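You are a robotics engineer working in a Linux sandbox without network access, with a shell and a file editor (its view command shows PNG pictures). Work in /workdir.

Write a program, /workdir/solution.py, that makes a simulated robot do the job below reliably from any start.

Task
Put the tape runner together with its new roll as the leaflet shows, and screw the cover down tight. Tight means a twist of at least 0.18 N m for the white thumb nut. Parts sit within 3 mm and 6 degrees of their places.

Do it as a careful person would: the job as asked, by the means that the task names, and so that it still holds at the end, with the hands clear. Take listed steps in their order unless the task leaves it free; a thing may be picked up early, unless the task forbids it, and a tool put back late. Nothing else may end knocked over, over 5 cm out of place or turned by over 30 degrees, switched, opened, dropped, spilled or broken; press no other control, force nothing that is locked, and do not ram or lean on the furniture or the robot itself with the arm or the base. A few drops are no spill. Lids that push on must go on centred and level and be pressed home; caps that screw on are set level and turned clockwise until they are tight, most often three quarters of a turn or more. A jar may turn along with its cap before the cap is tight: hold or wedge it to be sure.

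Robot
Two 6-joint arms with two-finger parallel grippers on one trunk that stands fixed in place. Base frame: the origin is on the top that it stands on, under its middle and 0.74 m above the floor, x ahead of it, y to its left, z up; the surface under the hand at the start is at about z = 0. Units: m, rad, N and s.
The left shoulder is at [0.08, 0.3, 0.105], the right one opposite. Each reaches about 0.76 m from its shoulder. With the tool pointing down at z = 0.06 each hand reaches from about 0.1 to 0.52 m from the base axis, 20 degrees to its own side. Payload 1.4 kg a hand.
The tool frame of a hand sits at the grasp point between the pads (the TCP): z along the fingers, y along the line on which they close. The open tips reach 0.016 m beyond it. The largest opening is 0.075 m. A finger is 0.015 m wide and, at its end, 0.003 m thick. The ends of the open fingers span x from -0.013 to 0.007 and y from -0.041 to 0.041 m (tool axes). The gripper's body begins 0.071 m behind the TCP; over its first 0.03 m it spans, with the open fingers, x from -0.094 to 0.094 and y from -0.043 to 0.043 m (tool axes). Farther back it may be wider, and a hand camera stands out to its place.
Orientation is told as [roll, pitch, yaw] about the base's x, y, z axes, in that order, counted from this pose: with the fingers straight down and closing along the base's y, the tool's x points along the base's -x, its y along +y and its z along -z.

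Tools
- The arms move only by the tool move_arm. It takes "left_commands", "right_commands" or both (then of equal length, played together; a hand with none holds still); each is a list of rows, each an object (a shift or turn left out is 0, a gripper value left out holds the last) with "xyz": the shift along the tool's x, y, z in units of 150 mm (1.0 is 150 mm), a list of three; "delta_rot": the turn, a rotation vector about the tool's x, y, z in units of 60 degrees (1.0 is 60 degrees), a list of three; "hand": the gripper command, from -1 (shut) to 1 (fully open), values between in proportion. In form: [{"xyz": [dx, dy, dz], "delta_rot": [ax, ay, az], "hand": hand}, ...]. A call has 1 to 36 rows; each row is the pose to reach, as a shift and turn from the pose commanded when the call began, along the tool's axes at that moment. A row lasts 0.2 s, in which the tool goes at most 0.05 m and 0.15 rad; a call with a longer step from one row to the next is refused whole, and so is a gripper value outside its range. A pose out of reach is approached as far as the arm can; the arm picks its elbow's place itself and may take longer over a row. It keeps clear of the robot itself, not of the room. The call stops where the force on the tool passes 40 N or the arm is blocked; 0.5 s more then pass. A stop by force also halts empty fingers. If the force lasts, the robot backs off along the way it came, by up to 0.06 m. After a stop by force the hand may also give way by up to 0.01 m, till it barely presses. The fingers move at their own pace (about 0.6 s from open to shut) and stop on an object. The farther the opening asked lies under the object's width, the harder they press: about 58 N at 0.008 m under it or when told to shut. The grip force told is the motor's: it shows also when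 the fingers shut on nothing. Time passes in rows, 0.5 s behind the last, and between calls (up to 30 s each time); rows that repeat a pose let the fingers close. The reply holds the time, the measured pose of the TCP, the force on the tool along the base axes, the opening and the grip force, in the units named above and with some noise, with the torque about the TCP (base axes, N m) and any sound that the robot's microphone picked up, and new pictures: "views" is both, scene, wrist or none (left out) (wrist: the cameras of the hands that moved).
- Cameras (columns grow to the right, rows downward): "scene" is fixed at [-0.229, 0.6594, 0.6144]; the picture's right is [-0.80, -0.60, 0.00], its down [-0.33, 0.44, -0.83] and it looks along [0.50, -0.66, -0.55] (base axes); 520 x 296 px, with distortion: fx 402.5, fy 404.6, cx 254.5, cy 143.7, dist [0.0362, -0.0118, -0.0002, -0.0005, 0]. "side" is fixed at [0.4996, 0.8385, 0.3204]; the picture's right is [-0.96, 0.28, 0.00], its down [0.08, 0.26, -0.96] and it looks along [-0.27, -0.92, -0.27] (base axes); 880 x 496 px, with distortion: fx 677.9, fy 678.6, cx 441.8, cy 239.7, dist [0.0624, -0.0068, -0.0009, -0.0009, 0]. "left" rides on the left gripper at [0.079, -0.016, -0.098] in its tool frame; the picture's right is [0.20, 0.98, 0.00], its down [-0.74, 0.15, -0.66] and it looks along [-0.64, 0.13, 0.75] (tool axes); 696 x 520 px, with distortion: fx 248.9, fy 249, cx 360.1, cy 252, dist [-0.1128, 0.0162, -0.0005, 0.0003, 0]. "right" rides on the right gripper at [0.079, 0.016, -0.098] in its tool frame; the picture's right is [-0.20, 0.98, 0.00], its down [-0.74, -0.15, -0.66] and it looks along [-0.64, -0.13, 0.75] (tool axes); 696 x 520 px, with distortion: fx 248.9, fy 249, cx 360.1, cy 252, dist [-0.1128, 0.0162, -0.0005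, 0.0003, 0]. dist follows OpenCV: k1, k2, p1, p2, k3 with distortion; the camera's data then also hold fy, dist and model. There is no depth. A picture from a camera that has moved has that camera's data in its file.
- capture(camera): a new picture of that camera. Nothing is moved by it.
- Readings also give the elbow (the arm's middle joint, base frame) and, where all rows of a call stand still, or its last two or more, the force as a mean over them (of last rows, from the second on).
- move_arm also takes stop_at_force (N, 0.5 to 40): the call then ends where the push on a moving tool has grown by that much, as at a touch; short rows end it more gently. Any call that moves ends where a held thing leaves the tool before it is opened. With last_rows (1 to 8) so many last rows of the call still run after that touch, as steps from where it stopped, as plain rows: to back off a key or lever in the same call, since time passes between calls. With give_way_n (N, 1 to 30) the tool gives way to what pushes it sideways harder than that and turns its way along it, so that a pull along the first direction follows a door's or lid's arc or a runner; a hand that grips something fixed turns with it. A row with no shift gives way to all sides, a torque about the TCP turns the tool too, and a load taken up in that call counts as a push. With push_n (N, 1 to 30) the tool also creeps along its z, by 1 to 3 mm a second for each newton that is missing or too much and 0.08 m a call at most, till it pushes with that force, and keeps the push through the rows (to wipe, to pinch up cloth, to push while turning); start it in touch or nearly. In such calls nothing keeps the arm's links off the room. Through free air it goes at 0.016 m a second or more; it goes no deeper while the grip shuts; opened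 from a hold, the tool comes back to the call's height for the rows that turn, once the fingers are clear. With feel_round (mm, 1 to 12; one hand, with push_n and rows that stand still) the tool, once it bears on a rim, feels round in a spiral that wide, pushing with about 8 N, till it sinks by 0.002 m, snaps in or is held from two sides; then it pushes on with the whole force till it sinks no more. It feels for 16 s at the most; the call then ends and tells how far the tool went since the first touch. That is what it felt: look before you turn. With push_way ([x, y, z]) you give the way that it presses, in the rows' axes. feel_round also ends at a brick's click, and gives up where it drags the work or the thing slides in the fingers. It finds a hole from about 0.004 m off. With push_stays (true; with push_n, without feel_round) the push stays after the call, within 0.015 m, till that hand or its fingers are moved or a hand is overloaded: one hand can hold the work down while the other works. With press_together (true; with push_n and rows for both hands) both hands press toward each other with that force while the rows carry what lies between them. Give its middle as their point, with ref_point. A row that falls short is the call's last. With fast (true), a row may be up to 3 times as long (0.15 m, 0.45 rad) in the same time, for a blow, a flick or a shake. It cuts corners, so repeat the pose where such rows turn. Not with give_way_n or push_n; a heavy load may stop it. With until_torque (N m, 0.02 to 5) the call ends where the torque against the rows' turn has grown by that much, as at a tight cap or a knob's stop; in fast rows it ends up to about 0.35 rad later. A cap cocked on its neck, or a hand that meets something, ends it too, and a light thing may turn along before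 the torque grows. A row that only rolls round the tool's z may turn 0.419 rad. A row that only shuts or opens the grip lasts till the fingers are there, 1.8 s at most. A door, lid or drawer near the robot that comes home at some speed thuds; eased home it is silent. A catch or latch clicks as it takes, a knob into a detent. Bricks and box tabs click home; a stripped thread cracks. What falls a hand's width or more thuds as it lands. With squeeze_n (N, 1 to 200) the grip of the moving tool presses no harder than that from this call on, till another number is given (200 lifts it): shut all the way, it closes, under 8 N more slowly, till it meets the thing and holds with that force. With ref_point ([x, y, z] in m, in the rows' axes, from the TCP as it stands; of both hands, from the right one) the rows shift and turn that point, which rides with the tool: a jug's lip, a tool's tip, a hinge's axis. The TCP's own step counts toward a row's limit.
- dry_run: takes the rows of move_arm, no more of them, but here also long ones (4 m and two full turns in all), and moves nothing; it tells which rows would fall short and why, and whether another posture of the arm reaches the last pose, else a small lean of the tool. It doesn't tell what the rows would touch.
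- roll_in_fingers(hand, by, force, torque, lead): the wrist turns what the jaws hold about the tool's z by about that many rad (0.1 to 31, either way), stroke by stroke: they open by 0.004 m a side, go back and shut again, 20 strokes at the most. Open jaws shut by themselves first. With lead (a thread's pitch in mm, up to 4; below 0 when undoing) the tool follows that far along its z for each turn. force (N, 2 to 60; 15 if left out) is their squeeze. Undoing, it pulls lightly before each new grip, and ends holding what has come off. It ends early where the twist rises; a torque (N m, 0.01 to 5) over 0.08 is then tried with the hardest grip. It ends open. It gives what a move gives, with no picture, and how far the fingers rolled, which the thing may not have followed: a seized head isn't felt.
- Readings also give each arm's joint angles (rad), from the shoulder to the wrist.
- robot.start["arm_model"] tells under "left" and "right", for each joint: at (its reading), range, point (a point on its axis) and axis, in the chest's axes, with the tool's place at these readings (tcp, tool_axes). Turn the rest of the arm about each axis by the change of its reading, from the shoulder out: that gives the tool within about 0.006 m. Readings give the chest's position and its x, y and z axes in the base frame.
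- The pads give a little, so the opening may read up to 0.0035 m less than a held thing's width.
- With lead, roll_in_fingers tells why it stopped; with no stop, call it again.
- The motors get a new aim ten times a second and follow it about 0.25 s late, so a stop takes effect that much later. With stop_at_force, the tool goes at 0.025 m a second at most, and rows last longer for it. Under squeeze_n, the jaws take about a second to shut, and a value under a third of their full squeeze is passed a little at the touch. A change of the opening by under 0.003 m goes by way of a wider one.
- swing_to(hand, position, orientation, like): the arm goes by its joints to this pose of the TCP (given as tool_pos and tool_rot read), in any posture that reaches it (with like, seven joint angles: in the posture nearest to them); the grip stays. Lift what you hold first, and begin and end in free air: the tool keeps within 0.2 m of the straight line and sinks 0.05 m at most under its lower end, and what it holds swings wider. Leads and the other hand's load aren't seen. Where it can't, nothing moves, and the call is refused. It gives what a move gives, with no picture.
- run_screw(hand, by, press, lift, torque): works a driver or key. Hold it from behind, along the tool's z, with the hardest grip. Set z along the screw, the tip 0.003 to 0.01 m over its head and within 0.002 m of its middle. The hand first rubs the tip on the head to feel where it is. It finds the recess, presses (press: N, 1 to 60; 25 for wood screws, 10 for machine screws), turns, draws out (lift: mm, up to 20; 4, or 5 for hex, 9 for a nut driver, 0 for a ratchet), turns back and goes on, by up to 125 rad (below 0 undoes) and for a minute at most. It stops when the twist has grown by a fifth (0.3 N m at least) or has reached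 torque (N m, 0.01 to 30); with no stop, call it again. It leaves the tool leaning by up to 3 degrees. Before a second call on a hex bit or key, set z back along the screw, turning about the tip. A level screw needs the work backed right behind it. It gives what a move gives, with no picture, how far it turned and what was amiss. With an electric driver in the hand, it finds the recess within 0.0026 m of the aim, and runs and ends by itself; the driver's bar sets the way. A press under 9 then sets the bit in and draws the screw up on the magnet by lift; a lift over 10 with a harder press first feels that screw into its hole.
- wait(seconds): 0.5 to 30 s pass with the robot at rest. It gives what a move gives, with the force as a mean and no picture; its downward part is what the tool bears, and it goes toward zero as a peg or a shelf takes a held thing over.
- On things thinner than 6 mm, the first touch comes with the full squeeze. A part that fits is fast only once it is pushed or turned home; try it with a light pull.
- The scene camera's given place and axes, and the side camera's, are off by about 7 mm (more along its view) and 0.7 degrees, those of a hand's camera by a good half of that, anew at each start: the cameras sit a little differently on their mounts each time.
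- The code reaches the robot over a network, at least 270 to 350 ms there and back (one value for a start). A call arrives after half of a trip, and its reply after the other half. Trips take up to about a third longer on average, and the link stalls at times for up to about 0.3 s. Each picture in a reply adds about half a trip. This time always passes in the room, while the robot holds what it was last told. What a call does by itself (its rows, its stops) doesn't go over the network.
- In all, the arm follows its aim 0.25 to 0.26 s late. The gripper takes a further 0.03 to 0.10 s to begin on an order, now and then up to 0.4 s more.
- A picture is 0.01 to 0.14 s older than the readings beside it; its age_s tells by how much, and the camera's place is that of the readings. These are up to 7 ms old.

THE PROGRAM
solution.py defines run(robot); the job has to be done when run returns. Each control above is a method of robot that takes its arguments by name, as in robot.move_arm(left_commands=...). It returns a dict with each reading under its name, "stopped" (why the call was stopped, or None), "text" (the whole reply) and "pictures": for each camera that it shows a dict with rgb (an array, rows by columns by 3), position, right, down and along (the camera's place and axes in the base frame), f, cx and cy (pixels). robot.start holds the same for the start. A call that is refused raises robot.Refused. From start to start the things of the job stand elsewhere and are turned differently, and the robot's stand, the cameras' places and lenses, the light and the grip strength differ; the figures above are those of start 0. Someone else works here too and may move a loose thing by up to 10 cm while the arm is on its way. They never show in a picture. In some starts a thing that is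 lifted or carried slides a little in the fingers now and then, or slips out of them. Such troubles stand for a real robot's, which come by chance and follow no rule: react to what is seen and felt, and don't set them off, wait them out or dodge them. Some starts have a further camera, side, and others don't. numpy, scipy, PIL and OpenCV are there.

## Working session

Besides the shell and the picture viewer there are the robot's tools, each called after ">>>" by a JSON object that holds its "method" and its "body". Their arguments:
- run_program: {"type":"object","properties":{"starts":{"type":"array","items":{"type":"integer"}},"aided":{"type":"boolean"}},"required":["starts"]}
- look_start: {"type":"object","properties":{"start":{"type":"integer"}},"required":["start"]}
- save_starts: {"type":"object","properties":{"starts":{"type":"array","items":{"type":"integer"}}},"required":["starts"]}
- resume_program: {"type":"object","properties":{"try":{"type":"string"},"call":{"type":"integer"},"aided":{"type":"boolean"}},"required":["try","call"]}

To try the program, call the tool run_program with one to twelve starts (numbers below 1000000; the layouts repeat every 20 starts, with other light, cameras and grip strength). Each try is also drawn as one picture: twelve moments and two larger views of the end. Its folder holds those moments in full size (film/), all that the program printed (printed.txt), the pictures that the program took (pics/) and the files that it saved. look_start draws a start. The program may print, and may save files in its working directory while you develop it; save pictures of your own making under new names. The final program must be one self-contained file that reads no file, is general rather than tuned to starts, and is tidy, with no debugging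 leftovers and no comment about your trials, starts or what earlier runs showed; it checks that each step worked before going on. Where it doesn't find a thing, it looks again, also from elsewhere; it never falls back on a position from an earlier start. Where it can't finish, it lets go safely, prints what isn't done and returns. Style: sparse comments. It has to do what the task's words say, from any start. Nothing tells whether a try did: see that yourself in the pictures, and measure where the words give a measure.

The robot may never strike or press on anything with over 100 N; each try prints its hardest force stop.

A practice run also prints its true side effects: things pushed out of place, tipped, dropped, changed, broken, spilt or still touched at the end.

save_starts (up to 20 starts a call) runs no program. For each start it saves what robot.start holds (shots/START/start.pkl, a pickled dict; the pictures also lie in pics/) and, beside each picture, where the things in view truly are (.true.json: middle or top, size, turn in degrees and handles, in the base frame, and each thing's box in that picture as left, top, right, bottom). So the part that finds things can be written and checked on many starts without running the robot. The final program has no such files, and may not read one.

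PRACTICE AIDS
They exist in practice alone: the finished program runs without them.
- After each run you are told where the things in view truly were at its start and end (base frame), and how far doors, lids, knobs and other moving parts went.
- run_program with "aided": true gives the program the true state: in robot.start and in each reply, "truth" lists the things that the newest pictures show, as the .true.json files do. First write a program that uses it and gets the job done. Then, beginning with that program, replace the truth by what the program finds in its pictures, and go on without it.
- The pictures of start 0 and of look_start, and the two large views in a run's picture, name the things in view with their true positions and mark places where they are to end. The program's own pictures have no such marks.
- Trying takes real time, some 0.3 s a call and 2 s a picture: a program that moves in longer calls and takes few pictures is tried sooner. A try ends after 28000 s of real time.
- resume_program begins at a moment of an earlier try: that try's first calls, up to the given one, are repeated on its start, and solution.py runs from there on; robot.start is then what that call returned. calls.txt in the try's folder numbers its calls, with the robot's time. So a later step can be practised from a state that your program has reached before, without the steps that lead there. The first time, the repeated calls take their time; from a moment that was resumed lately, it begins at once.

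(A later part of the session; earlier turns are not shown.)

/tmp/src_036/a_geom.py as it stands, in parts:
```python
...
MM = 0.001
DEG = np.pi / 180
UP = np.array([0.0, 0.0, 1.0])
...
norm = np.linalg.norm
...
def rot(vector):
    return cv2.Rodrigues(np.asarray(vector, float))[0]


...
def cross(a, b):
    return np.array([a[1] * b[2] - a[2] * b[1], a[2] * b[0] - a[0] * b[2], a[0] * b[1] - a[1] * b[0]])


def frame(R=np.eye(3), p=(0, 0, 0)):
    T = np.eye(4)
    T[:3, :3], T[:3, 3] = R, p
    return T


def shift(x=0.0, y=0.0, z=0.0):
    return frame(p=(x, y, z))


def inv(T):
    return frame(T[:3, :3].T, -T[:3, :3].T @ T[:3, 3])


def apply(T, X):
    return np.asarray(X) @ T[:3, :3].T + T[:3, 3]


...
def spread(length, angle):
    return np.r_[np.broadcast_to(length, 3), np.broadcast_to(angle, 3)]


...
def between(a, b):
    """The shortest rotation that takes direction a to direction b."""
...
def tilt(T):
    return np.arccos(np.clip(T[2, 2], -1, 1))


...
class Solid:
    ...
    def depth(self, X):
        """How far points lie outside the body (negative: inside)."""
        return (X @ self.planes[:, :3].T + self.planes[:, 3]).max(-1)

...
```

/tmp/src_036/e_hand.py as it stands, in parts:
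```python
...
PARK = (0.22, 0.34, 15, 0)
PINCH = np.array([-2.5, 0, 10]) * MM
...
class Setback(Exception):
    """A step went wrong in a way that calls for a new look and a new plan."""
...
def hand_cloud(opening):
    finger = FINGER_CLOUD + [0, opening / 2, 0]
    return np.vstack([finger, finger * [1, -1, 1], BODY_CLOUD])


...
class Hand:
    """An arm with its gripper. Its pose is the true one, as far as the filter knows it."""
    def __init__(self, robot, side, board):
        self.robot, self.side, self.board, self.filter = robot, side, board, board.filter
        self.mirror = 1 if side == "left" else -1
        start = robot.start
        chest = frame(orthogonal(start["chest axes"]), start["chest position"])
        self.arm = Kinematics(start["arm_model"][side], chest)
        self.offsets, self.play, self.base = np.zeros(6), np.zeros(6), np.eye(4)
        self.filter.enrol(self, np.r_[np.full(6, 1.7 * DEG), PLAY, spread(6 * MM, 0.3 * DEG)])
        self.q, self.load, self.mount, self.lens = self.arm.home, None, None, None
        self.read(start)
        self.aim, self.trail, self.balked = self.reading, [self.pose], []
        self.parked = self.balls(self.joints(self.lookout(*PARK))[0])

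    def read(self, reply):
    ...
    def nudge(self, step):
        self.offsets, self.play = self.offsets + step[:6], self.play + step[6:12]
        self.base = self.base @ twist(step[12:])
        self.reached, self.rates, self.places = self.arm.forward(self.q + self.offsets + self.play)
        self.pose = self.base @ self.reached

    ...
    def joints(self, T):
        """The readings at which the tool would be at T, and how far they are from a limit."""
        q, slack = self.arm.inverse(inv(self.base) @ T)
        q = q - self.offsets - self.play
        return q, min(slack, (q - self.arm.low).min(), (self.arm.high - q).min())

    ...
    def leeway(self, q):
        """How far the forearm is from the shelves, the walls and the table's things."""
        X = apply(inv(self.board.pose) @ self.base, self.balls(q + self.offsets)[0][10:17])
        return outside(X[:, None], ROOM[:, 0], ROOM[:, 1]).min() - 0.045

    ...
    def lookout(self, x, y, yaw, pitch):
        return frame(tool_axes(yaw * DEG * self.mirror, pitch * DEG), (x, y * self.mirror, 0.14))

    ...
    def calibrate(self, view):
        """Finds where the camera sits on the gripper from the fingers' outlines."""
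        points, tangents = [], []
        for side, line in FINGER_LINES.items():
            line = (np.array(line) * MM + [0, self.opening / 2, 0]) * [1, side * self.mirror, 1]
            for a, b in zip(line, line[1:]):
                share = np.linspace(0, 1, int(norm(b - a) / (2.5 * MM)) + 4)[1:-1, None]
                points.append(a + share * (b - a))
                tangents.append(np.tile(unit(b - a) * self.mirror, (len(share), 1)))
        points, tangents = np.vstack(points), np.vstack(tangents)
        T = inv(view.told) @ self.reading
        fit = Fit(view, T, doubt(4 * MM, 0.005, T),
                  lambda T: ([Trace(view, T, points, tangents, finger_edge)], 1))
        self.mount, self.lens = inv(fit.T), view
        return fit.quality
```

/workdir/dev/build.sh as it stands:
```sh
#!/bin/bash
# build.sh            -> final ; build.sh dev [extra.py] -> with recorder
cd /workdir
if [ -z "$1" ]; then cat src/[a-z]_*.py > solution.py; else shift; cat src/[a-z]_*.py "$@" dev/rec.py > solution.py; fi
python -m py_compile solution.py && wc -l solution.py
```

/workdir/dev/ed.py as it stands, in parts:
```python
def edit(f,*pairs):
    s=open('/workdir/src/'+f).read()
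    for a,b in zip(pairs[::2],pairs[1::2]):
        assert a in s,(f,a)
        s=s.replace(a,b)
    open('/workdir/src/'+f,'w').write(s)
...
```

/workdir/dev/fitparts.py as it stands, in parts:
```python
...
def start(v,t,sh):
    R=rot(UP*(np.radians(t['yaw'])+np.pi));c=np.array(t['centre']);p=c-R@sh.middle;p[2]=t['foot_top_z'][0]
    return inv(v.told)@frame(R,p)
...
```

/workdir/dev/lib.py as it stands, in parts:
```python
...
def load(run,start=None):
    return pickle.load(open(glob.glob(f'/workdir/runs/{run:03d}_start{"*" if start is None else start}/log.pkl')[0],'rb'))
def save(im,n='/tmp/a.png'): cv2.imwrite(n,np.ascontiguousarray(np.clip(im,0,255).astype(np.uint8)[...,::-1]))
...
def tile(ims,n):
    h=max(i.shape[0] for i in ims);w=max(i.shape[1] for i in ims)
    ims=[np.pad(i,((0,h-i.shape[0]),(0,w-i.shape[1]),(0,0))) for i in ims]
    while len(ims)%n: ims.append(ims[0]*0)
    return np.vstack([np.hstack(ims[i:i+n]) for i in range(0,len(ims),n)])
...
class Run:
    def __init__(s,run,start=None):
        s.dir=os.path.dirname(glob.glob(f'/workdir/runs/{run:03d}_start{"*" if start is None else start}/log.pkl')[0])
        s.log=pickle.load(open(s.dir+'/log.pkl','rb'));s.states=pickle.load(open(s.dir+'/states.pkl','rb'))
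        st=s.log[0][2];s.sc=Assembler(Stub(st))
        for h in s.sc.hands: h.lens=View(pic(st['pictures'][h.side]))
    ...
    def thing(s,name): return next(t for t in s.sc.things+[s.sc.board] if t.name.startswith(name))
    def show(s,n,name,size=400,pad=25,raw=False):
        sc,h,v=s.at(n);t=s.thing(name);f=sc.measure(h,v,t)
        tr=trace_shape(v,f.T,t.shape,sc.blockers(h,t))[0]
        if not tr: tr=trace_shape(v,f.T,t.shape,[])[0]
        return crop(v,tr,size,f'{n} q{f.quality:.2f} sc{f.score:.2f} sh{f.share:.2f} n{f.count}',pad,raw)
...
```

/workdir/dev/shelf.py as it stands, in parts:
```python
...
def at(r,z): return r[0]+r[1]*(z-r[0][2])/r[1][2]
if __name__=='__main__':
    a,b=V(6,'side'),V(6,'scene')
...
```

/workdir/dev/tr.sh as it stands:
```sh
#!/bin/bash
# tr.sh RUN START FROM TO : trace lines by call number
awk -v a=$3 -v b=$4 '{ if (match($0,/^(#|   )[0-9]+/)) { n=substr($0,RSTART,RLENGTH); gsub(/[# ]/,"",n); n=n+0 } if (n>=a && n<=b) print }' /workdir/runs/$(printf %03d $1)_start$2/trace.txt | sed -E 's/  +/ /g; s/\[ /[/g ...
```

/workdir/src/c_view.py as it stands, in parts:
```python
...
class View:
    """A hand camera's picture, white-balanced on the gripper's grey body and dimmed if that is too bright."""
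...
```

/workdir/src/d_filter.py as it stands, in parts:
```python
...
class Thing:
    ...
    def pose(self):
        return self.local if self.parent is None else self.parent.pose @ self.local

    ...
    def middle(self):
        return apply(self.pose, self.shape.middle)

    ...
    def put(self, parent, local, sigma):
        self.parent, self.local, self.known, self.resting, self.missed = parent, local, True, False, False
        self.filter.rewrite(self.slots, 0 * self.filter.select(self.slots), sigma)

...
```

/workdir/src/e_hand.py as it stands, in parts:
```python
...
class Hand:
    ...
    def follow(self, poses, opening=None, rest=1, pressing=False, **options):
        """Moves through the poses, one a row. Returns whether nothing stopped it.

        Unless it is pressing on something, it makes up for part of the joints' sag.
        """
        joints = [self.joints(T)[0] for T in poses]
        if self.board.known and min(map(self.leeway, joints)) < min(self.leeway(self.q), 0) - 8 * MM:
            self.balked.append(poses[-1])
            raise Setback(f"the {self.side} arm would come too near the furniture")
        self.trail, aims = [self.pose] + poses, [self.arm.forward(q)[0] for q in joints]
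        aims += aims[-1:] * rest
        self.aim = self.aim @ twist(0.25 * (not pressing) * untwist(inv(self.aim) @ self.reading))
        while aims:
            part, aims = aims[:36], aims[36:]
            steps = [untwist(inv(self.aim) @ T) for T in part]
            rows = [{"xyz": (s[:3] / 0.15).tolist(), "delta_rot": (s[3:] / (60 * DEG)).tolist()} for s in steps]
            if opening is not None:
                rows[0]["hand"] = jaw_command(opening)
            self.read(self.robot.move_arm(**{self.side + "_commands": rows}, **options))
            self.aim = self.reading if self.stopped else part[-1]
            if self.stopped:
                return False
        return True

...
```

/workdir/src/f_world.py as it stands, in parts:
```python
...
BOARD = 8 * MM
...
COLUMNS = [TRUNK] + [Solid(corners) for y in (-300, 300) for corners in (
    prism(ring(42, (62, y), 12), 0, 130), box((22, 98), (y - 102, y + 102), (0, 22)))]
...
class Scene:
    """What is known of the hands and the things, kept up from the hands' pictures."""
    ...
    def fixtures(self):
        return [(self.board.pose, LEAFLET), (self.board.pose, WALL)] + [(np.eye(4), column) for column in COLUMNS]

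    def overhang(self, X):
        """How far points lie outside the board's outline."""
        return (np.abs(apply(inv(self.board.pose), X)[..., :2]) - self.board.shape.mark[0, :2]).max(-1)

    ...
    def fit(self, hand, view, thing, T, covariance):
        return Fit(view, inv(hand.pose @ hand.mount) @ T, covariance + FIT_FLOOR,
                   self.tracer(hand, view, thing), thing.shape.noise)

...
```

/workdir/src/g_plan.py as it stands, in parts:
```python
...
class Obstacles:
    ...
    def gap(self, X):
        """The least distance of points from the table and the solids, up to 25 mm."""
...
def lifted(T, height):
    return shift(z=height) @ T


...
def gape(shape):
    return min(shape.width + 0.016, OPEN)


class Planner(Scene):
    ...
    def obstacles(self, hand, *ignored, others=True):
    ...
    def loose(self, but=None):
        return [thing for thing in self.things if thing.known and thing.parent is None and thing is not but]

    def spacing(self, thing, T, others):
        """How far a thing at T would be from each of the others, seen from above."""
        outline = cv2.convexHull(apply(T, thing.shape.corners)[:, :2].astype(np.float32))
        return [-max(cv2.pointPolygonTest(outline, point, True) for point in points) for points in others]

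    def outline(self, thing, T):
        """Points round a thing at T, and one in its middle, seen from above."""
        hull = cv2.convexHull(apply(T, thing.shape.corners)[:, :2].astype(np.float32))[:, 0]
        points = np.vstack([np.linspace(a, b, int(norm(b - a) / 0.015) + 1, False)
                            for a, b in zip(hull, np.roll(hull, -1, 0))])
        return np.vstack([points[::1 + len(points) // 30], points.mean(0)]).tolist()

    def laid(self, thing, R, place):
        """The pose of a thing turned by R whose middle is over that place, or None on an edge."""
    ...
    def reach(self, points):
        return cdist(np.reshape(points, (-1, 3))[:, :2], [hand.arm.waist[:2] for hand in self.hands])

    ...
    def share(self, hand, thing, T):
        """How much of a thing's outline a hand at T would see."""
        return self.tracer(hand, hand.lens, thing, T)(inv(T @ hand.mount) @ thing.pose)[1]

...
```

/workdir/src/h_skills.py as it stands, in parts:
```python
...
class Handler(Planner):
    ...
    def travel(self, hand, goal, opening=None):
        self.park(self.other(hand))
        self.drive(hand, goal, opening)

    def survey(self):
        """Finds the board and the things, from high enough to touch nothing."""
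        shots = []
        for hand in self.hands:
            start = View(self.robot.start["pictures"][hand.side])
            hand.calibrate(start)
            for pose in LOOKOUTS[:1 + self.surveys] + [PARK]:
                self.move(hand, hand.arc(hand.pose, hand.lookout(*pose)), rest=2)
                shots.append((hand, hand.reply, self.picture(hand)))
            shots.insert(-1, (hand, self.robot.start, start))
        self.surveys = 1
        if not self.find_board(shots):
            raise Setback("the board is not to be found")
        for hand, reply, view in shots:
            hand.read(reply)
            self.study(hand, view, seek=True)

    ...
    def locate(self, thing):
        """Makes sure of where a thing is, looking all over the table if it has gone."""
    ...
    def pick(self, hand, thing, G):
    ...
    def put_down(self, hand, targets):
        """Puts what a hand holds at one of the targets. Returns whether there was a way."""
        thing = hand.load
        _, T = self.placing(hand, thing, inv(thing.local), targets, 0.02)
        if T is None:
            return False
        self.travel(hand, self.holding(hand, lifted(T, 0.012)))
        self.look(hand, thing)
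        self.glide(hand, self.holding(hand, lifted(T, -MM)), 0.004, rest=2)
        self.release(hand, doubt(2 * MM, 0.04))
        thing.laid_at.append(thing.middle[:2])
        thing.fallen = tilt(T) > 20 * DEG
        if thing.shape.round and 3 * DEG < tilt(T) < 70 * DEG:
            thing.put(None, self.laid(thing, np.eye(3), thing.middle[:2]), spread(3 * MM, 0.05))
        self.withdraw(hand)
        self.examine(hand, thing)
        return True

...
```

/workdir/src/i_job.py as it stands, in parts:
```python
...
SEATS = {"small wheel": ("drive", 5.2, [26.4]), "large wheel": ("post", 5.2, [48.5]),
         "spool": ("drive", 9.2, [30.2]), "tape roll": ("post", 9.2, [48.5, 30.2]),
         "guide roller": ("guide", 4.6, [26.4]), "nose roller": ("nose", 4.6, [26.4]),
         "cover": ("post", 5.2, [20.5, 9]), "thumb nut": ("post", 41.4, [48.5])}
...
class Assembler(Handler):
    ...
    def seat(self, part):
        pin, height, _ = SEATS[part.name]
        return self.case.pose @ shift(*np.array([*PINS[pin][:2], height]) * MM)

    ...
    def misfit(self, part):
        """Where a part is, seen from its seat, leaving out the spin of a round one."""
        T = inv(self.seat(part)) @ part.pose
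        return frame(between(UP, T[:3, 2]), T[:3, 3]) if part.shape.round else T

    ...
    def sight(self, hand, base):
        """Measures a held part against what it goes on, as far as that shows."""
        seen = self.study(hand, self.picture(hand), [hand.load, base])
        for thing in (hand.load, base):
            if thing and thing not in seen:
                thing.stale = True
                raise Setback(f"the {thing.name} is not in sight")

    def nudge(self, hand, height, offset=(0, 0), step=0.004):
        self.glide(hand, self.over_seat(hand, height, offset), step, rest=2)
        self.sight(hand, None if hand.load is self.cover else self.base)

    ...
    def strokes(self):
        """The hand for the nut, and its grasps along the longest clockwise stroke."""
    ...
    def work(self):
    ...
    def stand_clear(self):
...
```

```bash
cd /workdir; grep -n -B8 -A12 "^Setback" runs/044_start305/trace.txt | sed -E 's/  +/ /g; s/\[ /[/g' | cut -c1-150 | head -90
```

```text
89- 51 grip (0,) -> 22.9 F[1.7 0.6 -0.2] 
90-#51 hold left large wheel
91-#51 step
92-#51 fit_part left
93-#51 present left [243. -23. 13.]
94- 52 mv l n24 at [243. -20. 92.] short [0.3 -1.3 -1.1] [-0.2 0.2 -0.4] F[-0.5 -0.3 0.7] T0.02 w22.9 misfit [1.4 0.1 52.4] [-0.7 -0.2 0. ]
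95- 53 see case False q0.33 sc0.71 sh0.57 su0 d[0. 0. 0.] [0. 0. 0.] tilt0.2r 
96- 53 see large wheel True q0.95 sc0.58 sh0.80 su1 d[0.5 -0. -0.3] [-0. 0.1 0. ] tilt0.6 misfit [2. -0.1 52.8] [-0.8 -0.3 0. ]
97:Setback: the case is not in sight.
98-#53 recover left
99- 54 grip (0,) -> 22.9 F[1.2 -0.7 0.7] 
100- 55 mv l n1 at [243. -20. 100.] short [0.1 0.6 -0. ] [0.2 0.1 0.1] F[-1.2 1.4 -0.8] T0.00 w22.9 misfit [1.4 0. 60.4] [-0.9 -0.2 0. ]
101-#55 recover right
102- 56 mv r n1 at [223. -340. 141.] short [0.6 -0.1 -0.3] [-0. 0. -0.1] F[0.6 0.1 0.4] T-0.01 w74.8 
103-#56 step
104-#56 fit_part left
105- 57 mv l n19 at [220. 340. 141.] short [-0.2 -0.4 -0.6] [-0.1 0.4 0.4] F[0.7 0.4 1.3] T-0.02 w22.9 
106- 58 mv r n16 at [192. -22. 110.] short [-0.1 -0.7 0.3] [-0. -0.1 -0.4] F[1.3 -0.3 0.3] T0.00 w74.8 
107- 59 see case True q0.80 sc0.55 sh0.96 su2 d[-0.1 -0.1 -0.1] [-0.1 0.2 0. ] tilt0.3r 
108-#59 present left [243. -23. 13.]
109- 60 mv r n16 at [221. -340. 140.] short [-0.9 0.5 0. ] [0.5 0.4 0.3] F[0.7 -0.4 0.7] T-0.02 w74.8 
110- 61 mv l n21 at [243. -21. 92.] short [0.1 -0.2 -1.4] [-0.1 -0.1 -0.3] F[0.2 -0.4 -0.3] T-0.03 w22.9 misfit [0.2 0.3 52.7] [-0.5 -0. 0. ]
111- 62 see case False q0.45 sc0.69 sh0.57 su0 d[0. 0. 0.] [0. 0. 0.] tilt0.3r 
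112- 62 see large wheel True q0.97 sc0.58 sh0.80 su0 d[0.1 -0. -0.1] [0. 0.1 -0.2] tilt0.2 misfit [0.5 -0.4 52.8] [-0.5 -0.1 0. ]
113:Setback: the case is not in sight.
114-#62 recover left
115- 63 grip (0,) -> 22.9 F[0.5 -0.1 0.1] 
116- 64 mv l n1 at [245. -21. 100.] short [-0.8 0.2 -0.1] [0.1 -0. 0. ] F[-0.6 1.6 -2.2] T-0.04 w22.9 misfit [0.2 -1. 60.6] [-0.5 0. 0. ]
117-#64 recover right
118- 65 mv r n1 at [221. -340. 140.] short [0.2 -0.3 0.1] [0.1 -0. -0.1] F[1.2 -0.5 0.9] T0.01 w74.8 
119-#65 step
120-#65 fit_part left
121- 66 mv l n19 at [221. 340. 139.] short [-0.9 0.1 1.5] [-0. 0.3 0.2] F[1.3 0.4 0.3] T-0.04 w22.9 
122- 67 mv r n16 at [190. -23. 111.] short [1.6 0.7 -0.9] [-0.1 -0.1 -0.3] F[-0.3 -0.7 0.4] T0.00 w74.8 
123- 68 see case True q0.76 sc0.55 sh0.96 su1 d[-0. -0. -0.1] [-0. 0.1 0. ] tilt0.4r 
124-#68 present left [243. -23. 13.]
125- 69 mv r n16 at [221. -341. 138.] short [-1.1 0.9 1.6] [0.1 0.3 0.5] F[-1.2 1. -0.9] T-0.04 w74.8 
--
277- 154 mv r n11 at [170. -207. 66.] short [3. -1. -0.1] [-0.1 -0.6 0.4] F[1.5 0.6 0.3] T-0.02 w34.3 
278- 155 see nose roller True q0.99 sc0.66 sh1.00 su4 d[-2.7 6.9 -0.2] [0. 0. 0.] tilt0.2r 
279-#155 pick right nose roller [-2. 0. 25.]
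280- 156 mv r n3 at [175. -202. 45.] short [0.7 1.5 -0.7] [-0.1 -0. 0. ] F[0.5 0.9 0.1] T0.01 w34.3 
281- 157 see nose roller True q0.90 sc0.49 sh1.00 su2 d[0.2 -0.3 -0.4] [0. 0. 0.1] tilt0.2r 
282- 158 mv r n2 at [175. -199. 27.] short [0.6 -1.5 -1. ] [-0.3 -0.1 -0.2] F[-0.5 0.4 0.7] T0.02 w34.3 
283- 159 detect nose roller [175. -200. 18.] tilt0.0r
284- 159 see nose roller True q0.81 sc0.53 sh1.00 su0 d[3.7 0.8 -6.5] [-0.1 0.1 0. ] tilt0.0r 
285:Setback: the nose roller is not between the fingers.
286-#159 recover left
287- 160 mv l n1 at [218. 341. 140.] short [1.1 -0.2 -0. ] [0. 0.1 -0.1] F[1.5 -0.4 0.2] T-0.01 w63.7 
288-#160 recover right
289- 161 mv r n10 at [176. -199. 97.] short [-0.7 -0.4 2.8] [-0.1 0.2 0.3] F[-0.9 0.4 -0.8] T0.01 w34.3 
290-#161 step
291-#161 take_part nose roller
292-#161 take nose roller . 0.0298
293- plan nose roller cost1.2 right pitch -8->-8 yaw -0->70 to [220. 103. 13.] 1.8s
294- 162 mv r n2 at [166. -201. 71.] short [-0.3 1. 1.1] [0.3 0.1 -0.3] F[1.6 -0.1 1.2] T0.02 w34.3 
295- 163 see nose roller True q1.00 sc0.68 sh1.00 su0 d[-0.1 -0. 0.2] [0. -0. 0.1] tilt0.0r 
296-#163 pick right nose roller [-4. 0. 25.]
297- 164 mv r n2 at [168. -202. 50.] short [-0. 1.7 0.3] [-0. 0. 0.3] F[0.3 0.2 0.3] T-0.02 w34.3 
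```

```bash
cd /workdir; export OMP_NUM_THREADS=1; cat > /tmp/v1.py <<'E'
import sys; sys.path.insert(0,'/workdir/dev')
exec(open('/workdir/dev/lib.py').read())
r=Run(44,305)
ims=[]
for n in (53,62):
    ims+= [r.show(n,'case',600,15,True),r.show(n,'case',600,15)]
save(tile(ims,2))
E
python /tmp/v1.py | cut -c1-160;  dev/tr.sh 44 305 69 80 130
```

```text
 69 mv r n16 at [221. -341. 138.] short [-1.1 0.9 1.6] [0.1 0.3 0.5] F[-1.2 1. -0.9] T-0.04 w74.8 
 70 mv l n20 at [242. -22. 91.] short [-0.1 -0.6 0.2] [-0. -0.2 0.1] F[0.4 -1.3 0.2] T-0.02 w22.9 misfit [0.6 0. 51.1] [-0.5 -0.3 
 71 see case True q0.93 sc0.68 sh0.76 su0 d[0. -0. -0.1] [-0. -0. 0.] tilt0.3r 
 71 see large wheel True q0.94 sc0.59 sh0.80 su0 d[0. -0. -0.] [0. 0. -0.] tilt0.4 misfit [0.3 0.9 51.4] [-0.6 -0.3 0.]
#71 line_up left 0.0463
 72 mv l n2 at [243. -21. 87.] short [-0.5 -1.4 -1.] [-0.2 0.2 -0.3] F[0.1 -1.2 0.2] T-0.02 w22.9 misfit [1.4 -0.8 47.3] [-0.2 -0.
 73 see case True q0.97 sc0.67 sh0.76 su0 d[-0. -0. -0.] [-0. -0. 0.] tilt0.3r 
 73 see large wheel True q0.94 sc0.59 sh0.80 su0 d[0. -0. -0.] [0. 0. 0.] tilt0.2 misfit [1.2 -0.8 47.1] [-0.3 -0.2 0.]
 74 mv l n1 at [243. -21. 86.] short [-1.2 -1.2 -0.1] [-0.2 -0.1 -0.2] F[-1.4 2.1 -1.2] T0.03 w22.9 misfit [1.1 -1.4 46.4] [0.1 -0
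 75 see case True q0.97 sc0.67 sh0.76 su1 d[-0. -0. -0.] [-0. -0. 0.] tilt0.3r 
 75 see large wheel True q0.94 sc0.58 sh0.80 su0 d[0. -0. -0.] [0. 0. -0.] tilt0.4 misfit [1.3 -1.3 46.4] [0. -0.3 0.]
 76 mv l n1 at [242. -21. 86.] short [-0.4 -0.5 0.1] [-0.2 -0.1 0.] F[-1.2 1.6 -0.1] T-0.01 w22.9 misfit [0.5 -0.5 46.2] [0. -0.3 
 77 see case True q0.89 sc0.67 sh0.76 su0 d[0. -0. -0.] [-0. -0. 0.] tilt0.3r 
 77 see large wheel True q0.95 sc0.58 sh0.80 su0 d[0. -0. -0.] [0. 0. 0.] tilt0.4 misfit [0.9 -1.4 46.3] [0.1 -0.2 0.]
 78 mv l n1 at [242. -21. 86.] short [-0.2 -0.9 0.] [-0.2 -0.1 0.2] F[-0.2 0. 0.2] T-0.03 w22.9 misfit [1. -0.3 46.3] [0.1 -0.3 0.
 79 see case True q0.90 sc0.68 sh0.76 su0 d[-0. -0. -0.] [-0. -0. 0.] tilt0.3r 
 79 see large wheel True q0.95 sc0.59 sh0.80 su0 d[0. -0. -0.] [0. 0. -0.] tilt0.4 misfit [1.1 -1.2 46.2] [0.1 -0.2 0.]
 80 mv l n6 at [240. -22. 74.] short [1.6 0.5 1.5] [0. 0. 0.3] F[0.8 -0.5 -0.1] T-0.02 w22.9 misfit [-0.2 1.7 34.8] [-0. 0. 0.]
```

View /tmp/a.png

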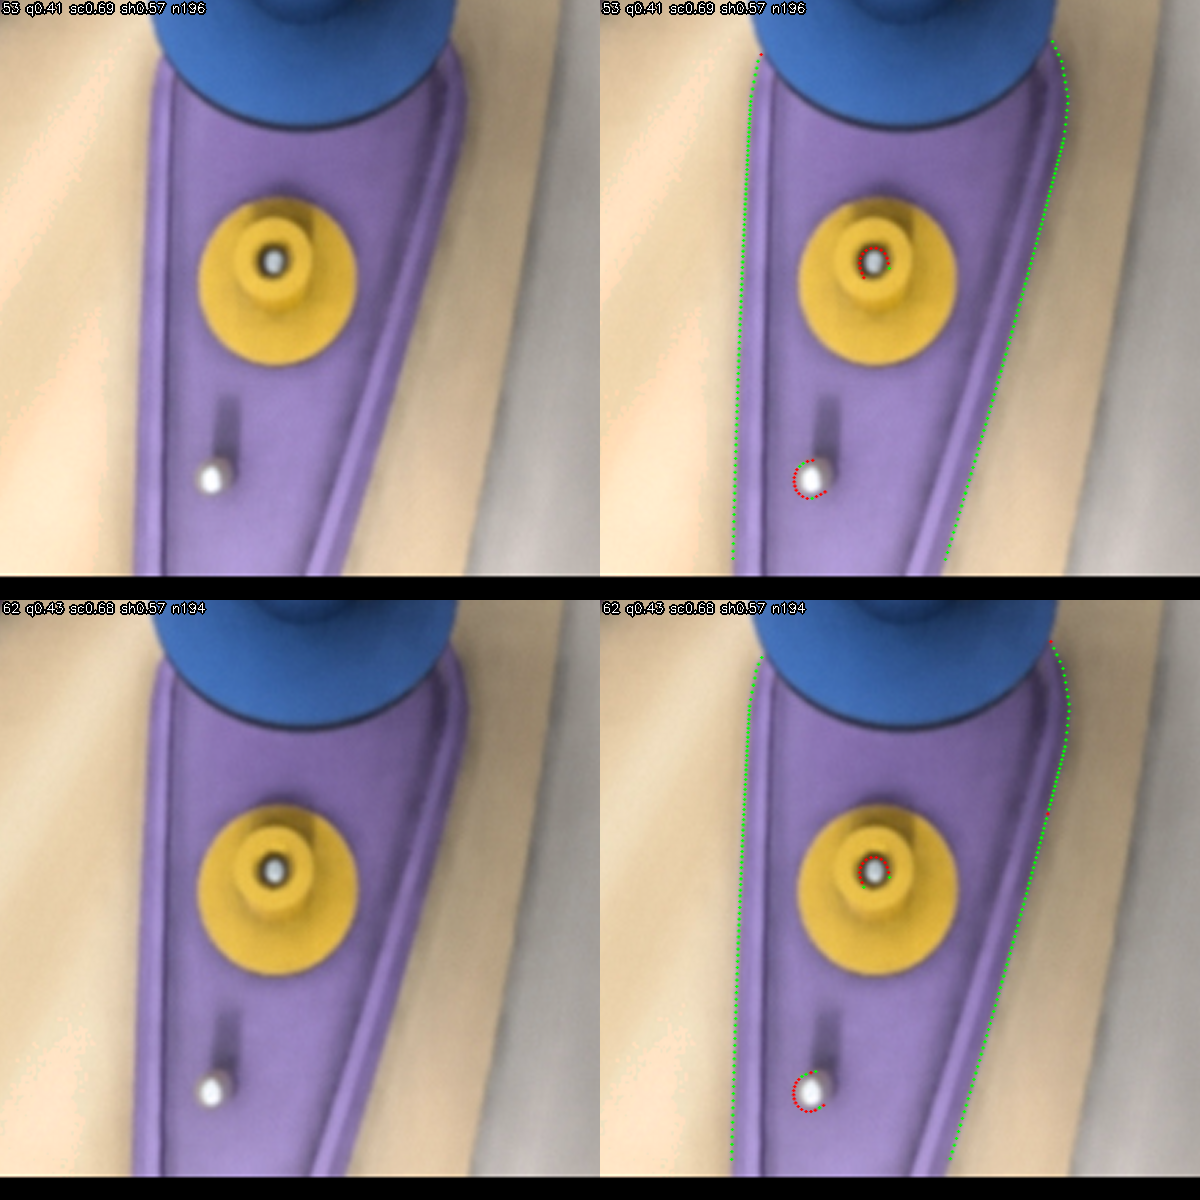

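```bash
cd /workdir; dev/build.sh; awk 'length>120 {print FILENAME": "FNR": "length}' solution.py; python - <<'E'
import ast,re,collections
s=open('/workdir/solution.py').read();t=ast.parse(s)
words=collections.Counter(re.findall(r'[A-Za-z_]\w*',re.sub(r'#.*','',s)))
names=set()
for n in ast.walk(t):
    if isinstance(n,(ast.FunctionDef,ast.ClassDef)): names.add(n.name)
    if isinstance(n,ast.Name) and isinstance(n.ctx,ast.Store): names.add(n.id)
    if isinstance(n,ast.Attribute) and isinstance(n.ctx,ast.Store): names.add(n.attr)
    if isinstance(n,ast.arg): names.add(n.arg)
    if isinstance(n,ast.alias): names.add(n.asname or n.name)
print('once:',[n for n in names if words[n]<2])
loads={n.attr for n in ast.walk(t) if isinstance(n,ast.Attribute) and isinstance(n.ctx,ast.Load)}
print('attr never read:',{n.attr for n in ast.walk(t) if isinstance(n,ast.Attribute) and isinstance(n.ctx,ast.Store)}-loads)
for f in ast.walk(t):
    if isinstance(f,ast.FunctionDef):
        st={n.id for n in ast.walk(f) if isinstance(n,ast.Name) and isinstance(n.ctx,ast.Store)}|{a.arg for a in f.args.args}
        ld={n.id for n in ast.walk(f) if isinstance(n,ast.Name) and isinstance(n.ctx,ast.Load)}
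        if st-ld-{'_','self'}: print(f.name,st-ld-{'_','self'})
E
grep -n "open(\|truth\|pickle\|import \|print(" solution.py; grep -n "#" solution.py | cut -c1-150
```

```text
2208 solution.py
once: []
attr never read: {'places'}
sample {'view', 'T'}
7:from functools import partial
8:from itertools import product
9:from operator import itemgetter
11:import cv2
12:import numpy as np
13:from scipy.linalg import block_diag
14:from scipy.spatial import ConvexHull
15:from scipy.spatial.distance import cdist
16:from scipy.spatial.transform import Rotation
1859:            print(f"The {thing.name} has slipped out.")
2091:                print(f"The thumb nut takes {twist_now:.2f} N m more than in running down.")
2171:            print(f"Setback: {setback}.")
2205:        print("The tape runner is put together and its cover is screwed down tight.")
2208:        print("Not done:", ", ".join(left + ["tightening the thumb nut"]))
26:# ---------------------------------------------------------------- geometry
235:# ---------------------------------------------------------------- colours
236:# A tint tells how much a colour is a thing's own, from 0 to 1. An edge rule
237:# tells how well the colours inside and outside an edge fit that edge.
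347:# ---------------------------------------------------------------- shapes (mm)
487:# ---------------------------------------------------------------- pictures
501:        # A colour cast shows less in what is bright.
503:        # Red clips first; it is guessed from how far green is over blue.
696:        # Neighbouring points err alike, so a long outline counts as fewer of them.
723:# ---------------------------------------------------------------- estimation
817:# ---------------------------------------------------------------- hands
822:# What the camera sees of each finger's outline: x, distance from the pad's plane, z.
835:# The wall shelves, the walls and the layer of things on the table, as boxes in the board's frame.
838:# The gripper as balls (x, y, z, radius) and the arm's foot as a box, as the robot keeps them apart.
1029:# ---------------------------------------------------------------- the scene
1128:        # How a thing leans is not to be told from afar.
1243:            # From below the nut shows the edges of its top side, and its collar besides.
1349:# ---------------------------------------------------------------- planning
1620:        # What lies on its side can be stood up only when it lies across an arm's reach.
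1655:# ---------------------------------------------------------------- handling
1657:# Poses to look round from: x, y, yaw, pitch. The first two are clear of shelves and walls wherever the board is.
1786:            # In the hand's shadow a thing may show badly; then the grip will tell.
1869:# ---------------------------------------------------------------- the job
1871:# In the leaflet's order: the pin that a part goes on, the height of its seat, and
1872:# the heights of its foot at which it meets something that guides it (mm).
1878:# The twist to reach beyond that of running down (N m), and the push that keeps the runner from turning along (N).
```

```bash
cd /workdir; export OMP_NUM_THREADS=1; cp -r src /tmp/src_044; python - <<'E'
import sys; sys.path.insert(0,'/workdir/dev')
from ed import edit,between
edit('e_hand.py','self.reached, self.rates, self.places = self.arm.forward','self.reached, self.rates, _ = self.arm.forward',
'''        self.q, self.load, self.mount, self.lens = self.arm.home, None, None, None
        self.read(start)
''','''        self.q, self.load, self.lens = self.arm.home, None, View(start["pictures"][side])
        self.read(start)
        self.mount = self.calibrate(self.lens)
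''','''        self.mount, self.lens = inv(fit.T), view
        return fit.quality
''','''        return inv(fit.T)
''')
edit('h_skills.py','''            start = View(self.robot.start["pictures"][hand.side])
            hand.calibrate(start)
''','','(hand, self.robot.start, start)','(hand, self.robot.start, hand.lens)',
'''            thing.put(None, self.laid(thing, np.eye(3), thing.middle[:2]), spread(3 * MM, 0.05))
''','''            floor = BOARD * (self.overhang(thing.middle) < 0)
            thing.put(None, shift(*thing.middle[:2], floor), spread(3 * MM, 0.05))
''')
E
sed -i "s|st=s.log\[0\]\[2\];s.sc=Assembler(Stub(st))|st=dict(s.log[0][2]);st['pictures']={k:pic(p) for k,p in st['pictures'].items()};s.sc=Assembler(Stub(st))|" dev/lib.py
grep -n "def survey" -A16 src/h_skills.py; cat dev/x_pins.py; cat dev/x_drop.py
```

```text
44:    def survey(self):
45-        """Finds the board and the things, from high enough to touch nothing."""
46-        shots = []
47-        for hand in self.hands:
48-            for pose in LOOKOUTS[:1 + self.surveys] + [PARK]:
49-                self.move(hand, hand.arc(hand.pose, hand.lookout(*pose)), rest=2)
50-                shots.append((hand, hand.reply, self.picture(hand)))
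51-            shots.insert(-1, (hand, self.robot.start, hand.lens))
52-        self.surveys = 1
53-        if not self.find_board(shots):
54-            raise Setback("the board is not to be found")
55-        for hand, reply, view in shots:
56-            hand.read(reply)
57-            self.study(hand, view, seek=True)
58-
59-    def search(self, thing):
60-        """Looks all over the table, and then closely at what was most like the thing."""

# practice harness: the case is taken by one of the other pins, and always moved once
_plain=run
def run(robot):
    k=1+int(abs(robot.start['left_tool_pos'][0]*1e4+robot.start['right_tool_pos'][1]*1e4))%3
    init=Assembler.__init__;sited=Assembler.sited
    def new(s,r):
        init(s,r);s.case.shape.grips=np.roll(s.case.shape.grips,-k,0);print('first grip',s.case.shape.grips[0]*1000)
    Assembler.__init__=new;Assembler.sited=lambda s:sited(s) and bool(s.case.laid_at or s.fitted)
    _plain(robot)

# practice harness: lets parts fall while they are carried; stops before the nut is run down
_plain=run
SHARE,NAMES_=0.6,None
def run(robot):
    rng=np.random.default_rng(int(abs(robot.start['left_tool_pos'][0]*1e4+robot.start['right_tool_pos'][1]*1e7)))
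    todo={n for n in list(SEATS)+['case'] if rng.random()<(1 if 'wheel' in n or 'nut' in n else SHARE)}
    move=Handler.move
    def faulty(s,hand,poses,opening=None,**o):
        t=hand.load
        if not t or t.name not in todo or len(poses)<9: return move(s,hand,poses,opening,**o)
        todo.discard(t.name);k=int(rng.integers(4,min(len(poses),34)))
        real=robot._r.move_arm
        class Wrap:
            def __getattr__(_,n): return getattr(robot,n)
            def move_arm(_,**kw):
                rows=kw[hand.side+'_commands'];rows[max(len(rows)-3,0)]['hand']=jaw_command(t.shape.width+.012)
                return robot.move_arm(**kw)
        hand.robot=Wrap()
        try: hand.follow(poses[:k+2],rest=0)
        finally: hand.robot=robot
        print(f'DROP {t.name} row {k}/{len(poses)} from {(t.middle*1000).round()}')
        hand.stopped='left the tool'
        raise Setback('dropped')
    Handler.move=faulty
    def tighten(s): s.tight=True
    Assembler.tighten=tighten
    _plain(robot)
```

```bash
cd /workdir; export OMP_NUM_THREADS=1; head -30 dev/t_pick.py | cut -c1-200; ls shots/1000; cat > /tmp/l1.py <<'E'
import json,glob,numpy as np
N={'runner case':'case','large':'large wheel','small':'small wheel','new tape':'tape roll','red':'spool','black':'nose roller','green':'guide roller','cover':'cover','nut':'thumb nut','board':'board'}
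L={}
for d in glob.glob('/workdir/shots/*/'):
    s=int(d.split('/')[-2])%20
    for f in glob.glob(d+'**/*.true.json',recursive=True):
        j=json.load(open(f));j=j if isinstance(j,list) else j.get('things',j)
        for x in j:
            for k,v in N.items():
                if k in x['name'] and 'centre' in x: L.setdefault(s,{})[v]=x
json.dump(L,open('/workdir/dev/layouts.json','w'))
print(len(L),[len(v) for v in L.values()])
for v in N.values():
    P=np.array([L[s][v]['centre'][:2] for s in sorted(L) if v in L[s]]);B=np.array([L[s]['board']['centre'][:2] for s in sorted(L) if v in L[s]])
    R=np.minimum(np.hypot(P[:,0]-.06,P[:,1]-.3),np.hypot(P[:,0]-.06,P[:,1]+.3))
    print(v,'base',P.min(0),P.max(0),'board',(P-B).min(0).round(3),(P-B).max(0).round(3),'mean',(P-B).mean(0).round(3),'sd',(P-B).std(0).round(3),'reach',R.min().round(3),R.max().round(3))
E
python /tmp/l1.py
```

```text
import sys
exec(open('/workdir/dev/lib.py').read())
np.set_printoptions(precision=3,suppress=True)
R=Run(int(sys.argv[1]),int(sys.argv[2]))
sc=R.sc;k=[k for k in R.states if isinstance(k,tuple)][-1 if len(sys.argv)<6 else int(sys.argv[5])];restore(sc,R.states[k])
t=R.thing(sys.argv[3]);print(k,t.pose,t.stale,t.known,tilt(t.pose)/DEG,t.middle)
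print(tru(R.log[k[1]][2]['truth'],t.name))
hand=sc.hands[sys.argv[4]=='r'];shape,T=t.shape,t.pose
obstacles, cloud = sc.obstacles(hand, t, others=False), hand_cloud(gape(shape))
own = Obstacles([(lifted(pose, 1), solid) for pose, solid in t.solids()])
yaws = np.arange(24) * 15 * DEG+ heading(T[2, :2])
print([(round(c,1),round(slant(G)/DEG)) for c,G in sc.pickups(hand,t)])
for pitch in sc.pitches(t):
  for k,yaw in enumerate(yaws):
    for back in (0,2*MM,4*MM):
        G=grasp(shape,yaw,pitch*DEG,back)
        if abs((T@G)[2,1])>.4: continue
        P=T@G;q,sl=hand.joints(P)
        if sl<0 or hand.headroom(q)<-.015: continue
        print(pitch,k,back,'roll %.2f'%P[2,1],'pitch %.0f yaw %.0f'%(np.arcsin(P[2,0])/DEG,heading(-P[:2,0])/DEG),'slack %.2f room %.3f strain %.1f %.1f'%(sl,hand.headroom(q),sc.strain(hand,P),sc.stra
pics
start.pkl
20 [10, 10, 10, 10, 10, 10, 10, 10, 10, 10, 10, 10, 10, 10, 10, 10, 10, 10, 10, 10]
case base [ 0.161 -0.047] [0.417 0.193] board [-0.173 -0.125] [0.047 0.07 ] mean [-0.118 -0.001] sd [0.052 0.046] reach 0.193 0.402
large wheel base [0.168 0.04 ] [0.486 0.424] board [-0.156  0.006] [0.164 0.363] mean [0.002 0.211] sd [0.09 0.1 ] reach 0.154 0.456
small wheel base [ 0.214 -0.164] [0.501 0.413] board [-0.154 -0.164] [0.139 0.357] mean [-0.016  0.14 ] sd [0.096 0.144] reach 0.165 0.461
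tape roll base [ 0.163 -0.072] [0.537 0.521] board [-0.163 -0.062] [0.167 0.391] mean [-0.021  0.207] sd [0.09  0.116] reach 0.15 0.478
spool base [0.229 0.061] [0.504 0.51 ] board [-0.141 -0.101] [0.142 0.37 ] mean [0.021 0.16 ] sd [0.084 0.117] reach 0.193 0.469
nose roller base [ 0.153 -0.359] [0.47 0.26] board [-0.217 -0.355] [0.1  0.12] mean [-0.09  -0.133] sd [0.08  0.162] reach 0.094 0.478
guide roller base [ 0.142 -0.302] [0.531 0.264] board [-0.228 -0.346] [0.161 0.124] mean [-0.028 -0.119] sd [0.107 0.116] reach 0.15 0.503
cover base [ 0.28 -0.35] [0.466 0.029] board [-0.06  -0.347] [ 0.096 -0.074] mean [ 0.047 -0.183] sd [0.041 0.085] reach 0.228 0.478
thumb nut base [ 0.164 -0.255] [0.485 0.045] board [-0.206 -0.407] [ 0.115 -0.095] mean [-0.078 -0.19 ] sd [0.085 0.08 ] reach 0.125 0.496
board base [ 0.312 -0.06 ] [0.375 0.214] board [0. 0.] [0. 0.] mean [0. 0.] sd [0. 0.] reach 0.315 0.435
```

```bash
cd /workdir; export OMP_NUM_THREADS=1; cat > dev/mock.py <<'E'
# kinematic mock: the planner on made-up layouts, with perfect sight. mock.py FIRST LAST [v]
import sys,json,time,io,contextlib,traceback
exec(open('/workdir/dev/lib.py').read())
np.set_printoptions(precision=1,suppress=True,linewidth=200)
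L=json.load(open('/workdir/dev/layouts.json'));START=pickle.load(open('/workdir/shots/1000/start.pkl','rb'))
class Robot:
    start=START
    class Refused(Exception): pass
def settle(sc,t,xy,yaw,rng):
    sh=t.shape;R=rot(UP*yaw)
    if 'roller' in t.name and rng.random()<.15: R=R@rot([np.pi/2,0,0])
    for _ in range(2):
        T=frame(R,np.r_[xy,0]-R@sh.middle);c=apply(T,sh.corners);T=lifted(T,-c[:,2].min());over=sc.overhang(c)
        if over.min()>0: return T
        com=apply(T,sh.middle*[.8,1,1])
        if sc.overhang(com)<0: return lifted(T,BOARD)
        if 'roller' in t.name: return None
        break
    loc=apply(inv(sc.board.pose),com);k=np.argmax(np.abs(loc[:2])-[.145,.3]);out=sc.board.pose[:3,k]*np.sign(loc[k])
    edge=com-out*sc.overhang(com);edge[2]=BOARD;T=lifted(T,BOARD)
    for a in np.arange(0,40,.25)*DEG:
        U=shift(*edge)@frame(rot(cross(UP,out)*a))@shift(*-edge)@T
        if apply(U,sh.corners)[:,2].min()<0: return U
def layout(sc,seed):
    rng=np.random.default_rng(seed);pick=lambda:L[str(rng.integers(20))]
    b=np.array(pick()['board']['centre'][:2])+rng.normal(0,[.004,.02])
    sc.board.put(None,frame(rot(UP*rng.normal(0,.015)),np.r_[b,0]),np.zeros(6));sc.board.resting=True
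    placed=[]
    for t in [sc.case,sc.cover]+sc.things[2:]:
        far=max(np.hypot(l[t.name]['centre'][0]-.06,abs(l[t.name]['centre'][1])-.3) for l in L.values())+.01
        for _ in range(999):
            l=pick();xy=np.array(l[t.name]['centre'][:2])+(b-l['board']['centre'][:2])*rng.random()+rng.normal(0,.035,2)
            T=settle(sc,t,xy,rng.uniform(0,2*np.pi),rng)
            if T is None or sc.reach((*xy,0)).min()>far or xy[0]<.14: continue
            c=apply(T,t.shape.cloud)
            if min(s.depth(apply(inv(F),c)).min() for F,s in sc.fixtures())<.022: continue
            if placed and min(sc.spacing(t,T,[sc.outline(o,o.pose) for o in placed]))<GAP: continue
            if placed and min(sc.spacing(o,o.pose,[sc.outline(t,T)])[0] for o in placed)<GAP: continue
            break
        else: raise RuntimeError
        t.put(None,T,np.zeros(6));t.resting=tilt(T)<.01 or tilt(T)>1.5;t.stale=True;placed.append(t)
GAP=.012
class Mock(Assembler):
    def picture(s,h): return None
    def detect(s,*a,**k): return True
    def study(s,h,v,wanted=(),seek=False):
        seen={t for t in wanted if t and s.share(h,t,h.pose)>(.2 if t.shape.round else .1)}
        for t in seen: t.stale=False;t.known=True
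        return seen
    def release(s,h,c):
        t=h.load;super().release(h,0*c);s.moves+=1
        if t.name in SEATS and norm(s.misfit(t)[:2,3])<.003: t.put(None,s.seat(t)@frame(s.misfit(t)[:3,:3].T)@inv(s.seat(t))@frame(t.pose[:3,:3],s.seat(t)[:3,3]),np.zeros(6))
        else:
            c=apply(t.pose,t.shape.corners);floor=BOARD*(s.overhang(t.middle)<0)
            R=t.pose[:3,:3]
            if tilt(t.pose)<3*DEG or not t.shape.round: R=between(R[:,2],UP)@R
            T=frame(R,t.middle-R@t.shape.middle);t.put(None,lifted(T,floor-apply(T,t.shape.corners)[:,2].min()),np.zeros(6))
        t.resting=True;print('  put',t.name,(t.middle*1000).round(),h.side)
    def tighten(s):
        s.locate(s.cover);h,g=s.strokes();s.travel(h,shift(*s.nut.pose[:3,3])@g[0]@shift(z=-.02),gape(s.nut.shape));s.tight=True;s.stroke=len(g)
def follow(h,poses,opening=None,rest=1,**o):
    js=[h.joints(T) for T in poses]
    if min(h.leeway(q) for q,_ in js)<min(h.leeway(h.q),0)-8*MM: h.balked.append(poses[-1]);raise Setback('furniture')
    if opening: h.opening=opening
    h.trail=[h.pose]+poses;h.stopped=None
    ign=[t for t in SC.things if t.known and norm(apply(t.pose,t.shape.cloud)-apply(poses[-1],PINCH),axis=1).min()<.012 and not h.load]
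    ob=SC.obstacles(h,*ign);cl=hand_cloud(h.opening)
    g=min(ob.gap(apply(T,cl)) for T in poses)
    if g<-2*MM: SC.hits.append((round(g*1000),sys._getframe(2).f_code.co_name,sys._getframe(3).f_code.co_name))
    if min(s for _,s in js)<-.01: SC.hits.append(('limit',round(min(s for _,s in js),3),sys._getframe(3).f_code.co_name))
    h.q=js[-1][0];h.nudge(np.zeros(18));h.aim=h.reading=h.pose;return True
def grip(h,opening,**o):
    if opening==0:
        t=h.load or min(SC.loose(),key=lambda t:norm(apply(t.pose,t.shape.grips)-apply(h.pose,PINCH),axis=1).min());opening=t.shape.width-MM
    h.opening=opening;h.stopped=None
Hand.follow,Hand.grip=follow,grip
def make(seed):
    global SC
    SC=sc=Mock(Robot());sc.filter.covariance[:]=0;sc.moves,sc.hits,sc.stroke=0,[],0
    for h in sc.hands: h.q=h.joints(h.lookout(*PARK))[0];h.nudge(np.zeros(18))
    layout(sc,seed);return sc
def draw(sc):
    im=np.full((620,1100,3),235,np.uint8);px=lambda X:np.c_[550-X[:,1]*1000+50,600-X[:,0]*1000].astype(np.int32)
    cols=dict(board=(225,200,160),cover=(150,110,210),case=(190,160,230));cols.update({'large wheel':(50,110,220),'small wheel':(240,200,40),'tape roll':(255,255,255),'spool':(220,40,40),'guide roller':(30,160,60),'nose roller':(30,30,30),'thumb nut':(200,255,255)})
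    for s in COLUMNS: cv2.fillConvexPoly(im,cv2.convexHull(px(s.corners[s.corners[:,2]<.14])),(120,120,120))
    for t in [sc.board,sc.case]+sc.things[2:]+[sc.cover]:
        h=cv2.convexHull(px(apply(t.pose,t.shape.corners)));cv2.fillConvexPoly(im,h,cols[t.name]);cv2.polylines(im,[h],True,(0,0,0))
        if tilt(t.pose)>.02: cv2.putText(im,'%.0f'%(tilt(t.pose)/DEG),tuple(px(t.middle[None])[0]+12),0,.5,(200,0,0))
    return im
if __name__=='__main__':
  for seed in range(int(sys.argv[1]),int(sys.argv[2])):
    t0=time.process_time();out=io.StringIO();sc=make(seed);first_=draw(sc)
    with contextlib.redirect_stdout(out):
        try: sc.work();sc.stand_clear()
        except Exception: traceback.print_exc(file=out)
    sets=[l[9:50] for l in out.getvalue().split('\n') if l.startswith('Setback')]
    print(seed,'OK' if sc.tight else 'FAIL',sc.fitted,'moves',sc.moves,'stroke',sc.stroke,'cpu',round(time.process_time()-t0),sc.hits[:4],sorted(set(sets)),len(sets),'CRASH'*('Traceback' in out.getvalue()),flush=True)
    if len(sys.argv)>3: print(out.getvalue());save(np.vstack([first_,draw(sc)]))
E
timeout 500 python dev/mock.py 0 3 v
```

```text
0 OK 8 moves 9 stroke 21 cpu 18 [] [] 0 
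  put small wheel [194.  21.  26.] left
  put large wheel [201.  71.  26.] left
  put spool [194.  21.  25.] left
  put tape roll [201.  71.  25.] left
  put guide roller [184. -18.  23.] right
  put nose roller [185. -53.  23.] right
  put cover [ 385. -225.   31.] right
  put cover [195.  28.  36.] right
  put thumb nut [201.  71.  56.] right

1 OK 8 moves 9 stroke 21 cpu 22 [] [] 0 
  put case [280. -20.  32.] left
  put small wheel [279. -13.  26.] left
  put large wheel [288. -63.  26.] left
  put spool [279. -13.  25.] left
  put tape roll [288. -63.  25.] left
  put guide roller [277.  27.  23.] right
  put nose roller [266.  60.  23.] right
  put cover [280. -20.  36.] right
  put thumb nut [288. -63.  56.] left

2 OK 8 moves 10 stroke 21 cpu 23 [] [] 0 
  put case [310.  60.  32.] left
  put small wheel [315.  55.  26.] left
  put large wheel [277.  88.  26.] left
  put spool [315.  55.  25.] left
  put tape roll [277.  88.  25.] left
  put guide roller [342.  26.  23.] right
  put nose roller [373.   8.  23.] left
  put cover [410. 225.  31.] left
  put cover [310.  60.  36.] left
  put thumb nut [277.  88.  56.] left
```

```bash
cd /workdir; export OMP_NUM_THREADS=1
nohup nice python dev/mock.py 3 130 > /tmp/m1.txt 2>&1 &
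nohup nice python dev/mock.py 130 260 > /tmp/m2.txt 2>&1 &
cat > dev/x_second.py <<'E'

# practice harness: the first survey is made to fail
_find=Scene.find_board
def _once(s,shots):
    if not hasattr(s,'_f'):
        s._f=1
        for hand,reply,view in shots: hand.read(reply)
        return False
    return _find(s,shots)
Scene.find_board=_once
E
dev/build.sh dev dev/x_second.py dev/x_drop.py
```

```text
2354 solution.py
```

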